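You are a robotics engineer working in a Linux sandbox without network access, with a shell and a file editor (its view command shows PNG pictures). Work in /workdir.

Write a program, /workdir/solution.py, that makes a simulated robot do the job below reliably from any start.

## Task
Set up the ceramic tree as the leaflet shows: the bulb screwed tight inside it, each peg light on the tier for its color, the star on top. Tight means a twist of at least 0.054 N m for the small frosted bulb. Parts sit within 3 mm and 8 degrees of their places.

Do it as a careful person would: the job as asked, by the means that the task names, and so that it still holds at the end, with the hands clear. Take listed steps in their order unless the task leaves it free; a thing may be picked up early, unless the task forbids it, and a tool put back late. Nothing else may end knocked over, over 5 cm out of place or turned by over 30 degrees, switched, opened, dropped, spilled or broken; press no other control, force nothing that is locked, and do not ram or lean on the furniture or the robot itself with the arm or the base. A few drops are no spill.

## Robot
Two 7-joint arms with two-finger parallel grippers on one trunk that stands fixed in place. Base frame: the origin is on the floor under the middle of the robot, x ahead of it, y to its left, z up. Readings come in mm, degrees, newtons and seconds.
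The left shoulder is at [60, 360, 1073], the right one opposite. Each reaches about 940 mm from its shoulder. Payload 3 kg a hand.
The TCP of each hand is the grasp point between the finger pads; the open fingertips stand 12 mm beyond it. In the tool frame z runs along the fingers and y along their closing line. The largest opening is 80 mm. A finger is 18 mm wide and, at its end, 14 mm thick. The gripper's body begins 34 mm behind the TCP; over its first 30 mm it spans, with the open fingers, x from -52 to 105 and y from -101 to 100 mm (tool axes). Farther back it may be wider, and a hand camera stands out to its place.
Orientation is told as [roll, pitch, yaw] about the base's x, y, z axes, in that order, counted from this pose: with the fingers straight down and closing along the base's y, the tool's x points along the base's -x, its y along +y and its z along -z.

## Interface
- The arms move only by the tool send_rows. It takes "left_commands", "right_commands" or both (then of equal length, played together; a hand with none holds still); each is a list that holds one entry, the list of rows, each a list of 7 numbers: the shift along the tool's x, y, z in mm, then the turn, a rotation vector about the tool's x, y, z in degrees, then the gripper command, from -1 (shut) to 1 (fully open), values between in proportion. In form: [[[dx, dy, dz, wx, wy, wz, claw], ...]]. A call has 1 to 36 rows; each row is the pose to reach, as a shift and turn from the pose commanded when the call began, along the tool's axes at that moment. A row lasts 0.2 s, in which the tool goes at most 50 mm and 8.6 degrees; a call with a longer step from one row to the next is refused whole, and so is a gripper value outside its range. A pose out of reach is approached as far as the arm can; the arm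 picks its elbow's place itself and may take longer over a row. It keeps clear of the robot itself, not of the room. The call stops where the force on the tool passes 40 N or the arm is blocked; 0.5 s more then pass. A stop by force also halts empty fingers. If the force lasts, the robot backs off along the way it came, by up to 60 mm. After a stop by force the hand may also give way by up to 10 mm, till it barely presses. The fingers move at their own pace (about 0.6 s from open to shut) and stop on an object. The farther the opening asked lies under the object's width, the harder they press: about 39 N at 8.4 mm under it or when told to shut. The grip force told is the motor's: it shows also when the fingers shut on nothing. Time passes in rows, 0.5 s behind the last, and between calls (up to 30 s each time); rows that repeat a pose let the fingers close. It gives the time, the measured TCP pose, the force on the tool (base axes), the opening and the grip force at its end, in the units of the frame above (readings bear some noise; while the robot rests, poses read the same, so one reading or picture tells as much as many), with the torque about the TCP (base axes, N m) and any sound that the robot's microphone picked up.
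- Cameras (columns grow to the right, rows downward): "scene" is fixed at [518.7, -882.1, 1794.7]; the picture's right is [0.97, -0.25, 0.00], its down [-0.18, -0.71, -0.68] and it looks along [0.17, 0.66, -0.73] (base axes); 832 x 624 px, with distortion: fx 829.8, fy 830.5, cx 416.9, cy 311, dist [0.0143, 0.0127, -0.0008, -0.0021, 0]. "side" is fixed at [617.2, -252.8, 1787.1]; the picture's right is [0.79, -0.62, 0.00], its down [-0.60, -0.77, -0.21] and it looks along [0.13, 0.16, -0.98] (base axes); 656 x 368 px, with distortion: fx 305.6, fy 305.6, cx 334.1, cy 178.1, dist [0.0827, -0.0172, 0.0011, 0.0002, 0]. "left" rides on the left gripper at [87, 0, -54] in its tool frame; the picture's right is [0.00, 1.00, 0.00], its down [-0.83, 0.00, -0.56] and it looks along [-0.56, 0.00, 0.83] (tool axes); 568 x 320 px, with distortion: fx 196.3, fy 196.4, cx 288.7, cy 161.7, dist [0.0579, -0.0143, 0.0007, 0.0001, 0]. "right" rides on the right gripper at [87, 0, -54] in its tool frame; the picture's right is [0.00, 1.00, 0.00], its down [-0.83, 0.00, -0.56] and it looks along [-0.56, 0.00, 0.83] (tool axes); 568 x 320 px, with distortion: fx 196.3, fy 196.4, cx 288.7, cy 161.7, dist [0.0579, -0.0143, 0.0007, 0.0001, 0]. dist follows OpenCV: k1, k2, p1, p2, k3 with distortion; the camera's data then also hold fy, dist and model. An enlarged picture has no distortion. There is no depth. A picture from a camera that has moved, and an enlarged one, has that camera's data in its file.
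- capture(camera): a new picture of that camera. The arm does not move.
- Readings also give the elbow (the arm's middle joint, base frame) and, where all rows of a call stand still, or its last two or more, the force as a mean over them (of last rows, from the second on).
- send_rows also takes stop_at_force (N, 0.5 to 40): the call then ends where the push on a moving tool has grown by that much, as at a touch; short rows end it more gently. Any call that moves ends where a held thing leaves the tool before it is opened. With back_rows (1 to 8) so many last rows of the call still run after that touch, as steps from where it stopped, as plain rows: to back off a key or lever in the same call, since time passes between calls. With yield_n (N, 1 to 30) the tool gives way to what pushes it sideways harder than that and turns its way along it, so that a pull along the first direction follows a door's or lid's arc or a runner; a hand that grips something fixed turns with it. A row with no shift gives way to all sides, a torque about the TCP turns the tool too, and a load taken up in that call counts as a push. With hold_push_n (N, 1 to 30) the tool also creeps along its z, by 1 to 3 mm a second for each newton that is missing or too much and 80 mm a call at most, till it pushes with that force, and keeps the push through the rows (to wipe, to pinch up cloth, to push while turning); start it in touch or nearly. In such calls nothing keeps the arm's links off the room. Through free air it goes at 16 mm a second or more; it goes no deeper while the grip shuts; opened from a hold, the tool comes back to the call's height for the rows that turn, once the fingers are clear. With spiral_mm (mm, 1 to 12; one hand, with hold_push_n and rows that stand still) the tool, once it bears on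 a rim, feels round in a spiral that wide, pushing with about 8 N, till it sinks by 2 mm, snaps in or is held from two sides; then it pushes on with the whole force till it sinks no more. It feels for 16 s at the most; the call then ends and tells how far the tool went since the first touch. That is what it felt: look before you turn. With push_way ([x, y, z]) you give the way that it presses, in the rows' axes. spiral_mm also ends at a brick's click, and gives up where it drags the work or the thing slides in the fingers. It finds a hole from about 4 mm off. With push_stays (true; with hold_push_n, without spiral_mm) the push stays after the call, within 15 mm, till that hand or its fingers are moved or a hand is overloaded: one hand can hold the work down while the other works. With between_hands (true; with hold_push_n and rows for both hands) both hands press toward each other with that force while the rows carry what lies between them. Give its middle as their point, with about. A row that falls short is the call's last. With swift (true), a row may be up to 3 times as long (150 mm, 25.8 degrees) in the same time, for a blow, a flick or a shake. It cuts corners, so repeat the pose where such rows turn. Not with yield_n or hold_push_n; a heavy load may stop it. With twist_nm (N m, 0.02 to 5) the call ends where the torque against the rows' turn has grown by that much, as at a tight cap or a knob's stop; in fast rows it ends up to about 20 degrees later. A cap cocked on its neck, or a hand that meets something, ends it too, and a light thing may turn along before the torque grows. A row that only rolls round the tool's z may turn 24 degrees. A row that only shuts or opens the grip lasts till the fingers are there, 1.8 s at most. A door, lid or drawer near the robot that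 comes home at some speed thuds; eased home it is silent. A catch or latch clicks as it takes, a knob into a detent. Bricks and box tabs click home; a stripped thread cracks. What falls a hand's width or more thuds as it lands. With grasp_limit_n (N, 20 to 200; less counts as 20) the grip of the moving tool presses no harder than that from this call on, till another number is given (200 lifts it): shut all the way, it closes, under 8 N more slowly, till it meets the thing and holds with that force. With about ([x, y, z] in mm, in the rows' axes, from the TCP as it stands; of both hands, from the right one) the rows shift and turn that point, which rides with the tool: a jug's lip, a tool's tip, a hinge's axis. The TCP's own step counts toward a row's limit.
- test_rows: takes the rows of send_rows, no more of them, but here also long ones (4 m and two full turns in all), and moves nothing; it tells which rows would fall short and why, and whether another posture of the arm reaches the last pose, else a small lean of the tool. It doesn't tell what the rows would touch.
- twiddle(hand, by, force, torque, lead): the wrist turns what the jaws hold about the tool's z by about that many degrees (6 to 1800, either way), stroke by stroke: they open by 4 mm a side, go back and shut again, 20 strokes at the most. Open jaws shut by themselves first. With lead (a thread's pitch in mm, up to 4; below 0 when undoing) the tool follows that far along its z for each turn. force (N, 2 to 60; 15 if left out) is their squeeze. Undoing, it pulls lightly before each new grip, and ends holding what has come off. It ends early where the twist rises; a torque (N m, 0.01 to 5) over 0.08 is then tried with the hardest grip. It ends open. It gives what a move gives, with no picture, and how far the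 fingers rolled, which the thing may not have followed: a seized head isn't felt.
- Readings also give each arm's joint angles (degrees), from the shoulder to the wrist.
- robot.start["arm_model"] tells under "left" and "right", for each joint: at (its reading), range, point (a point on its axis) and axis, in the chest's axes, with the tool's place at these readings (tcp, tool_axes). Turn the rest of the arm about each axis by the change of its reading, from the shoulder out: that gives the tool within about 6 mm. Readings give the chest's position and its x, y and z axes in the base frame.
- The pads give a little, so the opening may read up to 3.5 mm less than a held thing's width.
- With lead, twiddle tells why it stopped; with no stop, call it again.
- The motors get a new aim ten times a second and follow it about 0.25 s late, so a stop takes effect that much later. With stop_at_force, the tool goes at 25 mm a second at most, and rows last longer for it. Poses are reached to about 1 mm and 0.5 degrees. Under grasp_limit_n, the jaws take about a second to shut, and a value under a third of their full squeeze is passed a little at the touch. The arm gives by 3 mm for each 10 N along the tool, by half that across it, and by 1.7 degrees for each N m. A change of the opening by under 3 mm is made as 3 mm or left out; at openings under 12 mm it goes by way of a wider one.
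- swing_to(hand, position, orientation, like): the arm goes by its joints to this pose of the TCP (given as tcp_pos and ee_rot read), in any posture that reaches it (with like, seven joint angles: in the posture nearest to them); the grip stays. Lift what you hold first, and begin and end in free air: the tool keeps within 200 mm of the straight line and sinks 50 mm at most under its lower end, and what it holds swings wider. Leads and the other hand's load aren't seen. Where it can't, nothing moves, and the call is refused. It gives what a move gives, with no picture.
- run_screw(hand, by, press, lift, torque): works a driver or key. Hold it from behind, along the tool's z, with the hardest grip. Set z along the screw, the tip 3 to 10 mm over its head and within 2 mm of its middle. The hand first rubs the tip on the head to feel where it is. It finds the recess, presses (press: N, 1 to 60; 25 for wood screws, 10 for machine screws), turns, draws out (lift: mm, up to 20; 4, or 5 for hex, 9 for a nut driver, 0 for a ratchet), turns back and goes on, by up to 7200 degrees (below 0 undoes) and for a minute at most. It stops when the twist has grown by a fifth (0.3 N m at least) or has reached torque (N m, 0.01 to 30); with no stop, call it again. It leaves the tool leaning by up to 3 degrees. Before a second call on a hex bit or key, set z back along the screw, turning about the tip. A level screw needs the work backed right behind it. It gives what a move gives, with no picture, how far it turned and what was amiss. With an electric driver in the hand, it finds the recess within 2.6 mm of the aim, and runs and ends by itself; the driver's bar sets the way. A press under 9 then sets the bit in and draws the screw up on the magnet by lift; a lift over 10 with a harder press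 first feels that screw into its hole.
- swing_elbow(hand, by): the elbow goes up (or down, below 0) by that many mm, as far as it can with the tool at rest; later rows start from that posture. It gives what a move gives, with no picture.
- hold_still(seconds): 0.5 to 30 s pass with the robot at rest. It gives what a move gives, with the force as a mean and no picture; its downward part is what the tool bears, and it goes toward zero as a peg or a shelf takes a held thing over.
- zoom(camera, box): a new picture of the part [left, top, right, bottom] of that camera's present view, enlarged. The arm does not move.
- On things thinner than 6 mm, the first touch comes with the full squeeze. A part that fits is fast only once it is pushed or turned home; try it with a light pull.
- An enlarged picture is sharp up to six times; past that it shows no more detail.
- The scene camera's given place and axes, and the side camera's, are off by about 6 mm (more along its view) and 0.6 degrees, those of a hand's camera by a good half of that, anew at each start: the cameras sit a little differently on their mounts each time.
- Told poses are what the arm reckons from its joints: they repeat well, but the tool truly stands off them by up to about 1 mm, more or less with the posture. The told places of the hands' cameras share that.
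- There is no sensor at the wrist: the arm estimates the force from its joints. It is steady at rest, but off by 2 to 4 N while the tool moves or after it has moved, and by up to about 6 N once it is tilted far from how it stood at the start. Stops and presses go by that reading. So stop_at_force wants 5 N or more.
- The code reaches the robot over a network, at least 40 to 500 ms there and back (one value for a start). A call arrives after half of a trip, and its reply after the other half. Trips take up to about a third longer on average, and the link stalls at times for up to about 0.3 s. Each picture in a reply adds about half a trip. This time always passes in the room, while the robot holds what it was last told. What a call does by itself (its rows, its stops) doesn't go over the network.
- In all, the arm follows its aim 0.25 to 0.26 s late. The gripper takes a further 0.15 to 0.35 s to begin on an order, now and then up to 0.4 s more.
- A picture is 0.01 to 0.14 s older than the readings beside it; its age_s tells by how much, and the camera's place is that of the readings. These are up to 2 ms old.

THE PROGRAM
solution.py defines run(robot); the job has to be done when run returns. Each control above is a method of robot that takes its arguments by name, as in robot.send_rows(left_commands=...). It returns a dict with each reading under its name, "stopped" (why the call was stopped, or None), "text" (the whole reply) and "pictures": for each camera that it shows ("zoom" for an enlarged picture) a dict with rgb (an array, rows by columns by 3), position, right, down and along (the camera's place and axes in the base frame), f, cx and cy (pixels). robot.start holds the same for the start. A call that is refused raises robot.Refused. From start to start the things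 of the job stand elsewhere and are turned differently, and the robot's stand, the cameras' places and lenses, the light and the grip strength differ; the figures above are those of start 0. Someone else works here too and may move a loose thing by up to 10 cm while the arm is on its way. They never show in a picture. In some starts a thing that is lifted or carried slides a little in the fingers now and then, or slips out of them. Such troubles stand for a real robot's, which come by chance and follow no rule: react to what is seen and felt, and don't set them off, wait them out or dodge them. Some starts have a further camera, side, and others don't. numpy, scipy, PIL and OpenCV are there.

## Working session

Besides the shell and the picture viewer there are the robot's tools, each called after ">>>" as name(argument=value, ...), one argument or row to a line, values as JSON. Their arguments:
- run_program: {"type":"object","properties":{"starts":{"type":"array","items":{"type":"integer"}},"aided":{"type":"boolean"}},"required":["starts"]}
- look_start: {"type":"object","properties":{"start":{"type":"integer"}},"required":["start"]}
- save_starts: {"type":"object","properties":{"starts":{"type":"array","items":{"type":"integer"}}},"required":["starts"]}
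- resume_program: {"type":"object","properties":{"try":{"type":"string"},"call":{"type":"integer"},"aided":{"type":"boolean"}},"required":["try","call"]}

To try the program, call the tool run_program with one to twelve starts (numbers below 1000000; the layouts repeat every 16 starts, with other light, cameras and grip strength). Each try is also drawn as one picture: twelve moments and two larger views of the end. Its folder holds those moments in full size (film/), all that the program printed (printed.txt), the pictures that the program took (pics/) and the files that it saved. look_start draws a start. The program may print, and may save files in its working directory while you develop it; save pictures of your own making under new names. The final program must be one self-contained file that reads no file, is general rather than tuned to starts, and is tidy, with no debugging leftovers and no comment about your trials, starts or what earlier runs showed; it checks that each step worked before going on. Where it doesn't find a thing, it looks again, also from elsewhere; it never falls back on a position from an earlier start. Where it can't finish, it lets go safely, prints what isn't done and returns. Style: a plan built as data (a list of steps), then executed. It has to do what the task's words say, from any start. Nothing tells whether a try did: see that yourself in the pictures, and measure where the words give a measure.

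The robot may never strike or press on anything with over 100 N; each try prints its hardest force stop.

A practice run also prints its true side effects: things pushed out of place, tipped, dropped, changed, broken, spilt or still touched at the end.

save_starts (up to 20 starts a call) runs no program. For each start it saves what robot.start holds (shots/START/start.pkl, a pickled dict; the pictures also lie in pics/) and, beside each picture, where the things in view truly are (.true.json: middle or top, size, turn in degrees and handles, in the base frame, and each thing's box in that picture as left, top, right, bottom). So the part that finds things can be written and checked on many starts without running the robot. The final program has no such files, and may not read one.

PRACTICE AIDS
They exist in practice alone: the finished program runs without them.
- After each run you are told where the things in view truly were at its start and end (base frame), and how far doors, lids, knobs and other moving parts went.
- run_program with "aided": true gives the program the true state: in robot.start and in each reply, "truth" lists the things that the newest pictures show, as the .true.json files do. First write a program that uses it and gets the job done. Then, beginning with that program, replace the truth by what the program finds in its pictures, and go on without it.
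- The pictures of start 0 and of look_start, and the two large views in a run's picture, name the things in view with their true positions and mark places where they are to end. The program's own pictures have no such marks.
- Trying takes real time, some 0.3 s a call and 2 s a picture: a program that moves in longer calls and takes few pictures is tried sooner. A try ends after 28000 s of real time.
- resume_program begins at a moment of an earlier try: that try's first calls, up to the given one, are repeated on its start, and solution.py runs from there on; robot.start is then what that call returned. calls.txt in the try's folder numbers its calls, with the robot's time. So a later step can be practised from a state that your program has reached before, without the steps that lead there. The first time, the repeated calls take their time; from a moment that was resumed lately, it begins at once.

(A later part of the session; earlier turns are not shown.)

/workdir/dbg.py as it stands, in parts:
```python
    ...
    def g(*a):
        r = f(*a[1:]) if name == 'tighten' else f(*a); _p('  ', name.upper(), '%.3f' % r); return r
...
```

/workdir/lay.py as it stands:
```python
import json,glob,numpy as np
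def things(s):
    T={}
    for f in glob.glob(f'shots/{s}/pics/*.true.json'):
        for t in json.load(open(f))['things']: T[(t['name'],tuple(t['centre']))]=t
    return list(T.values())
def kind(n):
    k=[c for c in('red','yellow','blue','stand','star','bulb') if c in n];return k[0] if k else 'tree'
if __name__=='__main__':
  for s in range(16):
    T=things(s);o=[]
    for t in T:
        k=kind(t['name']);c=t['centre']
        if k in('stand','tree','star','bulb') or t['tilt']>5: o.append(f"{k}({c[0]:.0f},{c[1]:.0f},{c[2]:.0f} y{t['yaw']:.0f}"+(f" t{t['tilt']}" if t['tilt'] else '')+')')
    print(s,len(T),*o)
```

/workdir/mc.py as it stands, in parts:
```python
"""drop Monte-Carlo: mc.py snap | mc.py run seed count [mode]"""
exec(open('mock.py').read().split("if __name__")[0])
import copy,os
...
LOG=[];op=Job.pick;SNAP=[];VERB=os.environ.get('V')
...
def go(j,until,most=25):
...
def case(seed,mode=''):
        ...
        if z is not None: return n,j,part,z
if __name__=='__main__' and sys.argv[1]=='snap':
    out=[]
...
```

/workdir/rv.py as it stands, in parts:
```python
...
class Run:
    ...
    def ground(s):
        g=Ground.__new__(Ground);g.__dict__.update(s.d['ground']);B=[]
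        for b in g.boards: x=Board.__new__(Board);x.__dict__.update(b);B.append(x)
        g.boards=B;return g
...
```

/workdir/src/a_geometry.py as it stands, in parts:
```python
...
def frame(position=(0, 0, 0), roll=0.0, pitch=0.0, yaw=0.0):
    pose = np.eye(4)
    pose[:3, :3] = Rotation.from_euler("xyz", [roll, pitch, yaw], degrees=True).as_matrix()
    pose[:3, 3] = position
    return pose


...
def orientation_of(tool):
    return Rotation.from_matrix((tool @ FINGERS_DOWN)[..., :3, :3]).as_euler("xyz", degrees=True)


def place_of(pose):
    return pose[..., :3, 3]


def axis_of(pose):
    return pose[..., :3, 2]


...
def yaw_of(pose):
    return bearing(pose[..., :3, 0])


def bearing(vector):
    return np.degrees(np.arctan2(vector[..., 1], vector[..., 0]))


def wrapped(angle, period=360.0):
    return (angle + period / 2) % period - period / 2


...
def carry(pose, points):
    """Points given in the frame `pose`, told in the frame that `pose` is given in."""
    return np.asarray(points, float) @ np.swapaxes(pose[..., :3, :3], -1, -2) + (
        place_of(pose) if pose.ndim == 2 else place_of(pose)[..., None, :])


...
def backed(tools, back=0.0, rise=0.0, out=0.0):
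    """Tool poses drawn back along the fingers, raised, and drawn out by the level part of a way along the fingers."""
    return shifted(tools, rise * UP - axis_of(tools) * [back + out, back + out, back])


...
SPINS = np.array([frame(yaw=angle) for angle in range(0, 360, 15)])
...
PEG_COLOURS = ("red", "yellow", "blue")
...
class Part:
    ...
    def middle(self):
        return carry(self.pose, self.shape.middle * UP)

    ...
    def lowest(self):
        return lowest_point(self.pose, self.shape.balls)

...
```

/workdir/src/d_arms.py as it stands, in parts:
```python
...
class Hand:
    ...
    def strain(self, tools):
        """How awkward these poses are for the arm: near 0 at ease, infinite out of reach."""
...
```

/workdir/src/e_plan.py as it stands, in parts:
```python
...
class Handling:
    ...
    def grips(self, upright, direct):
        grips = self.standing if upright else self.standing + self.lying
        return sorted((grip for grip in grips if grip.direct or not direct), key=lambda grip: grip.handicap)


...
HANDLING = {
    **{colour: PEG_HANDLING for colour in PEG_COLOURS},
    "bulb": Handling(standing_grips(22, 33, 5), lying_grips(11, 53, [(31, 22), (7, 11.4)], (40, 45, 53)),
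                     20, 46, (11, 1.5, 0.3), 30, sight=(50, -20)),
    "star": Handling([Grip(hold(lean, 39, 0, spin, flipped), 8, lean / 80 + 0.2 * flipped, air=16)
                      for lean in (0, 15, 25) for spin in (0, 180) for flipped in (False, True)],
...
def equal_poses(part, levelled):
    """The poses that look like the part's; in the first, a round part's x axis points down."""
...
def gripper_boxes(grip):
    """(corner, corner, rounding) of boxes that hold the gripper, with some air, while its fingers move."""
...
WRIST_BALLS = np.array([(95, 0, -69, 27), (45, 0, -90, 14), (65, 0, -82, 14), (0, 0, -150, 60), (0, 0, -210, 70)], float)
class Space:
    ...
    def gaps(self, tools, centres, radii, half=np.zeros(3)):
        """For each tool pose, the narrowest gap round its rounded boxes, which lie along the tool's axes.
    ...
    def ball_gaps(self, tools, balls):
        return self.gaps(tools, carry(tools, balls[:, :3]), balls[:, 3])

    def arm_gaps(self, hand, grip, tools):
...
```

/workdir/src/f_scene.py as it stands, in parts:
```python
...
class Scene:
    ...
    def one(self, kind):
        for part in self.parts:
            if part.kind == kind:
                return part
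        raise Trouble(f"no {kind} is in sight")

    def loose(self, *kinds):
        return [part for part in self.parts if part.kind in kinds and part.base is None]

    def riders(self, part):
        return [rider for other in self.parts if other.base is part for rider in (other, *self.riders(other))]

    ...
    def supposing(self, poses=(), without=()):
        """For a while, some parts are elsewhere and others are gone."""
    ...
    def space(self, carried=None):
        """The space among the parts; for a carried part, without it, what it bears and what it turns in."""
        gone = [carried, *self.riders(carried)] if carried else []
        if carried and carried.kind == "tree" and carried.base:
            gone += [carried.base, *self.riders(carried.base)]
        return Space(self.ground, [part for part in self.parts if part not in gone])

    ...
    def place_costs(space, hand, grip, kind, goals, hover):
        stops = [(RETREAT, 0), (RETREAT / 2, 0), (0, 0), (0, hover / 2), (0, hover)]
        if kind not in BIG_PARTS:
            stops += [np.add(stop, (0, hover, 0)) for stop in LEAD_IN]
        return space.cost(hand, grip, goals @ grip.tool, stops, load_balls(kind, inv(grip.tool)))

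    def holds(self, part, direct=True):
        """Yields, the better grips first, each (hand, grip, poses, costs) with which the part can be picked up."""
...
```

```bash
cd /workdir && export OMP_NUM_THREADS=1; (timeout 560 python3 -u mc.py run 0 60 > tmp/mc_a.txt 2>&1 &) ; timeout 560 python3 -u mc.py run 1000 40 near > tmp/mc_b.txt 2>&1; sleep 5; for f in tmp/mc_a.txt tmp/mc_b.txt; do echo $f $(grep -c " OK " $f) ok; grep -v " OK " $f | cut -c1-200; done
```

```text
tmp/mc_a.txt 47 ok
3 FAIL L13 red [689. 102.] z 0 head 34 tilt 87 off r84 b165 T 38s Lred>1.4 Lred>0.3 Ltree>1.3 Rred>0.3 !the_red_part_can't_be_picked_up !the_red_part_can't_be_picked_up
12 FAIL L9 blue [671.  72.] z 9.0 head 126 tilt 93 off r92 b64 T 46s Rblue>1.7 !the_blue_part_can't_be_picked_up !the_blue_part_can't_be_picked_up
14 FAIL L2 red [ 687. -205.] z 22.0 head -129 tilt 109 off r301 b-102 T 6s Rred~2.2 Rred~2.2 Rred~2.2 Rred~2.2 Rred~2.2 Rred~2.2
17 FAIL L11 star [628. 169.] z 9.0 head 77 tilt 90 off r162 b151 T 0s !the_star_part_can't_be_picked_up !the_star_part_can't_be_picked_up
18 FAIL L14 red [779. -87.] z 9.0 head -11 tilt 93 off r152 b-75 T 23s Ltree>0.4 Rred>0.3 !the_red_part_can't_be_picked_up !the_red_part_can't_be_picked_up
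27 FAIL L0 blue [ 699. -118.] z 9.0 head -25 tilt 93 off r200 b-140 - 57s Ryell>1.2 Rblue>1.5 Ltree>0.4 Rblue>2.9 !the_blue_part_can't_be_picked_up !the_blue_part_can't_be_picked_up
28 FAIL L10 yellow [718. -30.] z 9.0 head 18 tilt 109 off r110 b-91 T 49s Lyell>0.4 !the_yellow_part_can't_be_picked_up !the_yellow_part_can't_be_picked_up
41 FAIL L10 yellow [697.  11.] z 0 head -54 tilt 109 off r73 b-109 T 51s Lyell>1.1 Lyell>0.4 !the_yellow_part_can't_be_picked_up !the_yellow_part_can't_be_picked_up
45 FAIL L14 star [662. 185.] z 9.0 head -176 tilt 90 off r147 b122 T 0s !the_star_part_can't_be_picked_up !the_star_part_can't_be_picked_up
50 FAIL L12 blue [751.  -6.] z 0 head 85 tilt 109 off r88 b-103 T 33s Lblue>0.7 Rblue>1.5 !the_blue_part_can't_be_picked_up !the_blue_part_can't_be_picked_up
53 FAIL L12 red [790. -47.] z 0 head 38 tilt 87 off r129 b-81 T 32s Rred>1.3 Lred>0.8 !the_red_part_can't_be_picked_up !the_red_part_can't_be_picked_up
54 FAIL L5 red [881. -94.] z 0 head 31 tilt 87 off r219 b-74 - 25s Lred>1.2 Lred>0.4 Ltree>0.9 Rred>0.3 !the_red_part_can't_be_picked_up !the_red_part_can't_be_picked_up
57 FAIL L0 star [699. 190.] z 9.0 head 142 tilt 90 off r143 b78 T 0s !the_star_part_can't_be_picked_up !the_star_part_can't_be_picked_up
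tmp/mc_b.txt 13 ok
1000 FAIL L3 red [618.  95.] z 0 head 101 tilt 93 off r83 b-170 T 48s Rred>1.1 Rred>0.5 Lred>0.7 Rred>0.6 !the_red_part_can't_be_picked_up !the_red_part_can't_be_picked_up
1001 FAIL L14 yellow [814.  99.] z 0 head -133 tilt 93 off r84 b27 T 26s Lyell>0.3 Lyell>0.8 !the_yellow_part_can't_be_picked_up !the_yellow_part_can't_be_picked_up
1003 FAIL L4 blue [ 671. -101.] z 0 head 123 tilt 87 off r121 b-89 T 37s Rblue>0.5 Rblue>1.8 !the_blue_part_can't_be_picked_up !the_blue_part_can't_be_picked_up
1006 FAIL L8 red [739. -89.] z 0 head 146 tilt 93 off r93 b-72 T 38s Lred>0.6 Lred>2.8 !the_red_part_can't_be_picked_up !the_red_part_can't_be_picked_up
1008 FAIL L5 yellow [898.  96.] z 0 head 144 tilt 87 off r129 b-6 T 10s !the_yellow_part_can't_be_picked_up !the_yellow_part_can't_be_picked_up
1009 FAIL L11 blue [821. -10.] z 0 head -158 tilt 87 off r113 b-63 T 21s Rblue>0.9 Ltree>1.4 Rblue>1.5 !the_blue_part_can't_be_picked_up !the_blue_part_can't_be_picked_up
1011 FAIL L4 yellow [748.  79.] z 0 head 151 tilt 93 off r98 b37 T 48s Ryell>1.3 Ryell>1.3 !the_yellow_part_can't_be_picked_up !the_yellow_part_can't_be_picked_up
1013 FAIL L2 red [729.   6.] z 0 head -171 tilt 109 off r87 b-104 T 37s Rred>1.3 Lred>0.4 Ltree>0.3 Rred>0.4 !the_red_part_can't_be_picked_up !the_red_part_can't_be_picked_up
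1014 FAIL L9 yellow [544. -16.] z 0 head -56 tilt 93 off r86 b-176 T 47s Ryell>0.6 Ryell>1.3 Ryell>2.3 !the_yellow_part_can't_be_picked_up !the_yellow_part_can't_be_picked_up
1015 FAIL L5 blue [849. 125.] z 0 head 127 tilt 87 off r80 b11 T 21s Rblue>1.7 Rblue>1.7 !the_blue_part_can't_be_picked_up !the_blue_part_can't_be_picked_up
1017 FAIL L15 blue [820.  81.] z 0 head -140 tilt 109 off r99 b25 T 25s Rblue>1.1 Ltree>0.7 Rblue>1.2 !the_blue_part_can't_be_picked_up !the_blue_part_can't_be_picked_up
1020 FAIL L9 red [715.  43.] z 0 head 176 tilt 93 off r100 b32 T 47s Rred>0.9 Rred~2.2 Rred>3.4 !the_red_part_can't_be_picked_up !the_red_part_can't_be_picked_up
1022 FAIL L14 red [831. -33.] z 0 head -108 tilt 93 off r130 b-45 T 25s Lred>0.3 Rred>1.2 Ltree>0.4 Rred>0.3 !the_red_part_can't_be_picked_up !the_red_part_can't_be_picked_up
1023 FAIL L4 red [709. -60.] z 0 head 32 tilt 93 off r89 b-64 T 50s Rred>0.8 Rred>0.7 Rtree>0.7 Rred>0.3 !the_red_part_can't_be_picked_up !the_red_part_can't_be_picked_up
1024 FAIL L5 blue [871. 101.] z 0 head -172 tilt 93 off r102 b-5 T 14s !the_blue_part_can't_be_picked_up !the_blue_part_can't_be_picked_up
```

```bash
cd /workdir && cat > mc2.py <<'EOF'
exec(open('mc.py').read().split("if __name__")[0].replace('exec(open(\'mock.py\').read().split("','')[:0] or '')
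import sys
src=open('mc.py').read();exec(src[:src.index("if __name__=='__main__' and")])
def best(s,part): 
    return min([c.min()+g.handicap for h,g,p,c in itertools.islice(s.holds(part,direct=False),6)],default=np.inf)
for seed in map(int,sys.argv[1].split(',')):
    n,j,part,z=case(seed,'near' if seed>=1000 else '');s=j.scene;tree,stand=s.one('tree'),s.one('stand')
    small=[p for p in s.loose(*PEG_COLOURS) if p is not part];out=[]
    for gone in (small,small+[tree,*s.riders(tree)],small+[stand,tree,*s.riders(stand),*s.riders(tree)]):
        with s.supposing(without=gone): out.append(best(s,part))
    off=(part.middle-place_of(stand.pose))[:2]
    print(seed,part.kind,part.middle[:2].round(),z,'r%.0f'%norm(off),np.array(out),flush=True)
EOF
sed -i 1d mc2.py; OMP_NUM_THREADS=1 timeout 500 python3 mc2.py 3,12,14,17,18,27,28,41,45,50,53,54,57,1000,1001,1003,1006,1008,1009,1011,1013,1014,1015,1017,1020,1022,1023,1024
```

```text
3 red [689. 102.] 0 r84 [inf 3.9 1.6]
12 blue [671.  72.] 9.0 r92 [inf 2.7 2.7]
14 red [ 687. -205.] 22.0 r301 [1.4 1.4 1.4]
17 star [628. 169.] 9.0 r162 [inf inf inf]
18 red [779. -87.] 9.0 r152 [4.8 4.8 4.8]
27 blue [ 699. -118.] 9.0 r200 [inf inf inf]
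28 yellow [718. -30.] 9.0 r110 [inf 6.4 6.4]
41 yellow [697.  11.] 0 r73 [inf inf 1.3]
45 star [662. 185.] 9.0 r147 [inf inf inf]
50 blue [751.  -6.] 0 r88 [inf 1.7 1.5]
53 red [790. -47.] 0 r129 [inf 2.7 2.7]
54 red [881. -94.] 0 r219 [inf inf inf]
57 star [699. 190.] 9.0 r143 [inf inf inf]
1000 red [618.  95.] 0 r83 [inf 2.5 1.5]
1001 yellow [814.  99.] 0 r84 [inf inf 1.5]
1003 blue [ 671. -101.] 0 r121 [inf 1.5 1.4]
1006 red [739. -89.] 0 r93 [inf 1.6 1.4]
1008 yellow [898.  96.] 0 r129 [inf inf 4.6]
1009 blue [821. -10.] 0 r113 [inf 5.6 1.9]
1011 yellow [748.  79.] 0 r98 [inf 2.9 2.9]
1013 red [729.   6.] 0 r87 [inf 2.3 1.3]
1014 yellow [544. -16.] 0 r86 [inf 2.8 1.5]
1015 blue [849. 125.] 0 r80 [inf inf 2.1]
1017 blue [820.  81.] 0 r99 [inf 3.  1.4]
1020 red [715.  43.] 0 r100 [inf 3.4 2.4]
1022 red [831. -33.] 0 r130 [inf 3.2 3.2]
1023 red [709. -60.] 0 r89 [inf 2.5 1.6]
1024 blue [871. 101.] 0 r102 [inf 5.6 1.8]
```

```bash
cd /workdir && V=1 OMP_NUM_THREADS=1 timeout 500 python3 mc.py run 14 0 | head -8 | cut -c1-200; cat > mc3.py <<'EOF'
import sys
src=open('mc.py').read();exec(src[:src.index("if __name__=='__main__' and")])
seed=int(sys.argv[1]);n,j,part,z=case(seed,'near' if seed>=1000 else '');s=j.scene
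print([(carry(inv(b.pose),part.middle),b.half,wrapped(bearing(axis_of(part.pose))-yaw_of(b.pose)).round(),yaw_of(b.pose).round()) for b in s.ground.boards],part.lowest())
with s.supposing(without=[p for p in s.loose(*PEG_COLOURS) if p is not part]):
    sp=s.space(part);res=[]
    for g in HANDLING[part.kind].grips(False,False):
        P=equal_poses(part,not g.direct)
        for h in s.hands:
            T=P@g.approach;ok=(np.abs(T[:,2,1])<=.14)&(T[:,2,2]<=-.45)
            for t in T[ok]:
                path=np.array([backed(t,*x) for x in[(80,0),(30,0),(0,0),(0,46)]])
                G=[sp.gaps(path,carry(path,[np.add(l,hh)/2]),np.array([e]),np.abs(np.subtract(hh,l))/2-e).min() for l,hh,e in gripper_boxes(g)]
                res.append((sp.arm_gaps(h,g,path).min(),h.name,g.width,g.skew,orientation_of(t),h.strain(path).max().round(2),np.array(G),sp.ball_gaps(path,WRIST_BALLS).min().round(1),carry(inv(t),part.middle)))
    res.sort(key=lambda r:-r[0])
    for r in [r for r in res if np.isfinite(r[5])][:5]+res[:3]: print('%.1f'%r[0],*r[1:])
EOF
for k in 27 54; do OMP_NUM_THREADS=1 python3 mc3.py $k; done
```

```text
    Lred>0.4 [ 576.  -222.5  777. ] [  0. -26. -75.] -> [743.8 174.8 838.4] [  0. -26. -72.]
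    Ltree>0.3 [750.1  90.  981.3] [  0.   0. -15.] -> [750.1  90.  981.3] [   0.    0. -135.]
    Rred>0.4 [ 834.9 -267.7  777. ] [  0. -26.  75.] -> [736.8   5.8 838.4] [  0. -26.  81.]
    Rred~2.1 [ 685.9 -206.4  787.9] [ 0.  -0.  50.9] -> [ 698.2 -319.5  764. ] [  0.   0. -15.]
    Rred~2.2 [ 698.2 -319.5  764. ] [  0.   0. -15.] -> [ 618.4 -399.   764. ] [  0.   0. -30.]
    Rred~2.2 [ 618.4 -399.   764. ] [  0.  -0. -30.] -> [ 698.2 -319.5  764. ] [  0.   0. -15.]
    Rred~2.2 [ 698.2 -319.5  764. ] [  0.   0. -15.] -> [ 618.4 -399.   764. ] [  0.   0. -30.]
    Rred~2.2 [ 618.4 -399.   764. ] [ -0.  -0. -30.] -> [ 698.2 -319.5  764. ] [  0.   0. -15.]
[(array([ 10.1, 375.4, 765.8]), array([144.5, 109.9]), np.float64(160.0), np.float64(175.0)), (array([ 46.4, -84.8, 765.8]), array([109.7,  85.4]), np.float64(158.0), np.float64(177.0))] 759.858591807208
-1.7 right 11.6 60 [  0.   20.  -84.8] 1.01 [ 3.2  7.2 -1.7  5.8 12.  12.  12. ] 12.0 [-2.3 -1.7  9.3]
-1.7 right 11.6 60 [ -0.  -20.   95.2] 0.0 [-1.7  5.8  3.2  7.2 12.  12.  12. ] 9.0 [2.3 1.7 9.3]
-1.7 left 11.6 60 [ -8.9 -32.8 -80.8] 0.0 [-0.1 12.  -1.7 12.  12.  12.  12. ] 5.1 [ 4.2 -1.7  8.6]
-1.7 right 11.6 60 [ -8.9 -32.8 -80.8] 1.28 [-0.1 12.  -1.7 12.  12.  12.  12. ] 5.1 [ 4.2 -1.7  8.6]
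-1.7 right 11.6 60 [ 8.9 32.8 99.2] 0.29 [-1.7 12.  -0.1 12.  12.  12.  12. ] 12.0 [-4.2  1.7  8.6]
3.2 left 11.6 60 [ -9.3  36.6 -91.2] inf [ 3.2  3.7  4.1  4.5  4.8 12.   7.6] 12.0 [-6.6 -1.7  6.8]
3.2 right 11.6 60 [ -9.3  36.6 -91.2] inf [ 3.2  3.7  4.1  4.5  4.8 12.   7.6] 12.0 [-6.6 -1.7  6.8]
0.3 left 11.6 60 [ -8.3  26.7 -89.4] inf [ 0.3  5.5  4.1  7.  10.9 12.  12. ] 12.0 [-5.5 -1.7  8.2]
[(array([  67.7, -470.1,  757.5]), array([144.8, 110.4]), np.float64(27.0), np.float64(4.0)), (array([133.6,  26.8, 757.5]), array([108.,  84.]), np.float64(31.0), np.float64(0.0))] 751.5302440564652
-4.5 right 11.6 30 [   0.   40. -179.] 0.83 [ 3.8 12.   3.8 12.   7.7 12.  -4.5] 12.0 [-7.6  1.   6.4]
-5.2 right 11.6 0 [   0.   40. -149.] 1.37 [ 3.8 12.   3.8  5.9  6.9 12.  -5.2] 12.0 [-7.8 -0.   6.2]
-5.2 right 11.6 15 [   0.   40. -164.] 1.01 [ 3.8 12.   3.8  8.9  6.9 12.  -5.2] 12.0 [-7.8  0.5  6.3]
-5.2 right 11.6 45 [  0.  40. 166.] 0.98 [ 3.8  8.8  3.8 12.   6.9 12.  -5.2] 12.0 [-7.4  1.4  6.6]
-6.3 right 11.6 60 [ -9.3  36.6 144.6] 1.78 [-3.4 -2.9  4.3 12.  -6.3 10.6 -3.6] 12.0 [-7.9  1.7  5.3]
3.8 left 11.6 0 [ 0.  0. 31.] inf [ 3.8 12.   3.8 12.  12.  12.  12. ] 12.0 [2.  0.  7.9]
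3.8 right 11.6 0 [ 0.  0. 31.] inf [ 3.8 12.   3.8 12.  12.  12.  12. ] 12.0 [2.  0.  7.9]
3.8 left 11.6 0 [   0.    0. -149.] inf [ 3.8 12.   3.8 12.  12.  12.  12. ] 5.6 [-2.   0.   7.9]
```

```bash
cd /workdir && cat > mc4.py <<'EOF'
import sys
src=open('mc.py').read();exec(src[:src.index("if __name__=='__main__' and")])
seed=int(sys.argv[1]);n,j,part,z=case(seed,'near' if seed>=1000 else '');s=j.scene
go(j,lambda:len(LOG)>=int(sys.argv[2]));print(LOG,part.middle)
tree=s.one('tree');print([(place_of(b.pose),yaw_of(b.pose)) for b in s.ground.boards],place_of(tree.pose))
for gone in([],[p for p in s.loose(*PEG_COLOURS) if p is not part]):
  with s.supposing(without=gone):
    for h in s.hands:
        for g in [g for g in HANDLING[part.kind].lying if g.direct]:
            row=[]
            for pose in frame(place_of(tree.pose))@SPINS[::2]:
                with s.supposing([(tree,pose)]):
                    seats=s.seats(part.kind)[1];row.append((bearing(place_of(seats[0])-place_of(pose)),s.place_costs(s.space(part),h,g,part.kind,seats,14.5).min()))
            print(h.name,'%.2f'%g.handicap,np.array(sorted(row))[:,1])
    print(np.array(sorted(row))[:,0])
EOF
OMP_NUM_THREADS=1 python3 mc4.py 14 4
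```

```text
['Lred>0.4', 'Ltree>0.3', 'Rred>0.4', 'Rred~2.1'] [ 700.1 -320.   756.2]
[(array([736. , 293.9,   0. ]), np.float64(6.24191427230835)), (array([ 771.1, -169.2,    0. ]), np.float64(1.0050860643386843))] [750.1  90.  784.3]
left 0.93 [1.1 1.1 1.4 inf inf inf inf 0.9 0.9 0.9 1.6 1.2]
left 0.80 [1.4 1.3 1.6 inf inf inf inf 1.  1.  1.  2.2 1.3]
left 0.92 [1.6 1.7 inf inf inf inf inf inf inf inf inf 1.5]
right 0.93 [1.1 0.9 0.9 0.9 inf inf inf inf inf 2.3 1.  1.1]
right 0.80 [1.5 1.4 1.5 inf inf inf inf inf inf inf 1.3 1.3]
right 0.92 [1.9 inf inf inf inf inf inf inf inf inf 1.5 1.5]
[-156. -126.  -96.  -66.  -36.   -6.   24.   54.   84.  114.  144.  174.]
left 0.93 [1.1 1.1 1.4 inf inf inf inf 0.9 0.9 0.9 1.6 1.2]
left 0.80 [1.4 1.3 1.6 inf inf inf inf 1.  1.  1.  2.2 1.3]
left 0.92 [1.6 1.6 inf inf inf inf inf inf inf inf inf 1.5]
right 0.93 [1.1 0.9 0.9 0.9 inf inf inf inf inf 2.3 1.  1.1]
right 0.80 [1.5 1.4 1.5 inf inf inf inf inf inf inf 1.3 1.3]
right 0.92 [1.9 inf inf inf inf inf inf inf inf inf 1.5 1.5]
[-156. -126.  -96.  -66.  -36.   -6.   24.   54.   84.  114.  144.  174.]
```

```bash
cd /workdir; wc -l src/*.py; ls; cat mk.sh
```

```text
   288 src/a_geometry.py
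   313 src/b_vision.py
   263 src/c_search.py
   208 src/d_arms.py
   197 src/e_plan.py
   317 src/f_scene.py
   560 src/g_job.py
  2146 total
base.py
bench.py
d2.py
dbg.py
dump.py
ed.py
g1.py
g2.py
g3.py
g4.py
g5.py
g6.py
ik.py
lay.py
lg.sh
m2.py
m3.py
m4.py
mc.py
mc2.py
mc3.py
mc4.py
mk.sh
mkscenes.py
mock.py
mont.py
off.py
p1.py
p2.py
p3.py
p4.py
p5.py
p6.py
pics
runs
rv.py
shots
solution.py
src
src_018
st.py
start0
t1.py
t10.py
t11.py
t12.py
t13.py
t2.py
t20.py
t21.py
t22.py
t23.py
t24.py
t25.py
t26.py
t27.py
t28.py
t29.py
t3.py
t30.py
t31.py
t32.py
t33.py
t34.py
t35.py
t36.py
t37.py
t4.py
t40.py
t41.py
t42.py
t43.py
t44.py
t45.py
t46.py
t47.py
t48.py
t49.py
t5.py
t50.py
t51.py
t6.py
t7.py
t8.py
t9.py
tmp
tr.sh
v0.py
x1.py
x2.py
#!/bin/bash
cd /workdir; if [ "$1" = clean ]; then cat src/*.py > solution.py; else cat src/*.py dbg.py > solution.py; fi; wc -l solution.py
```

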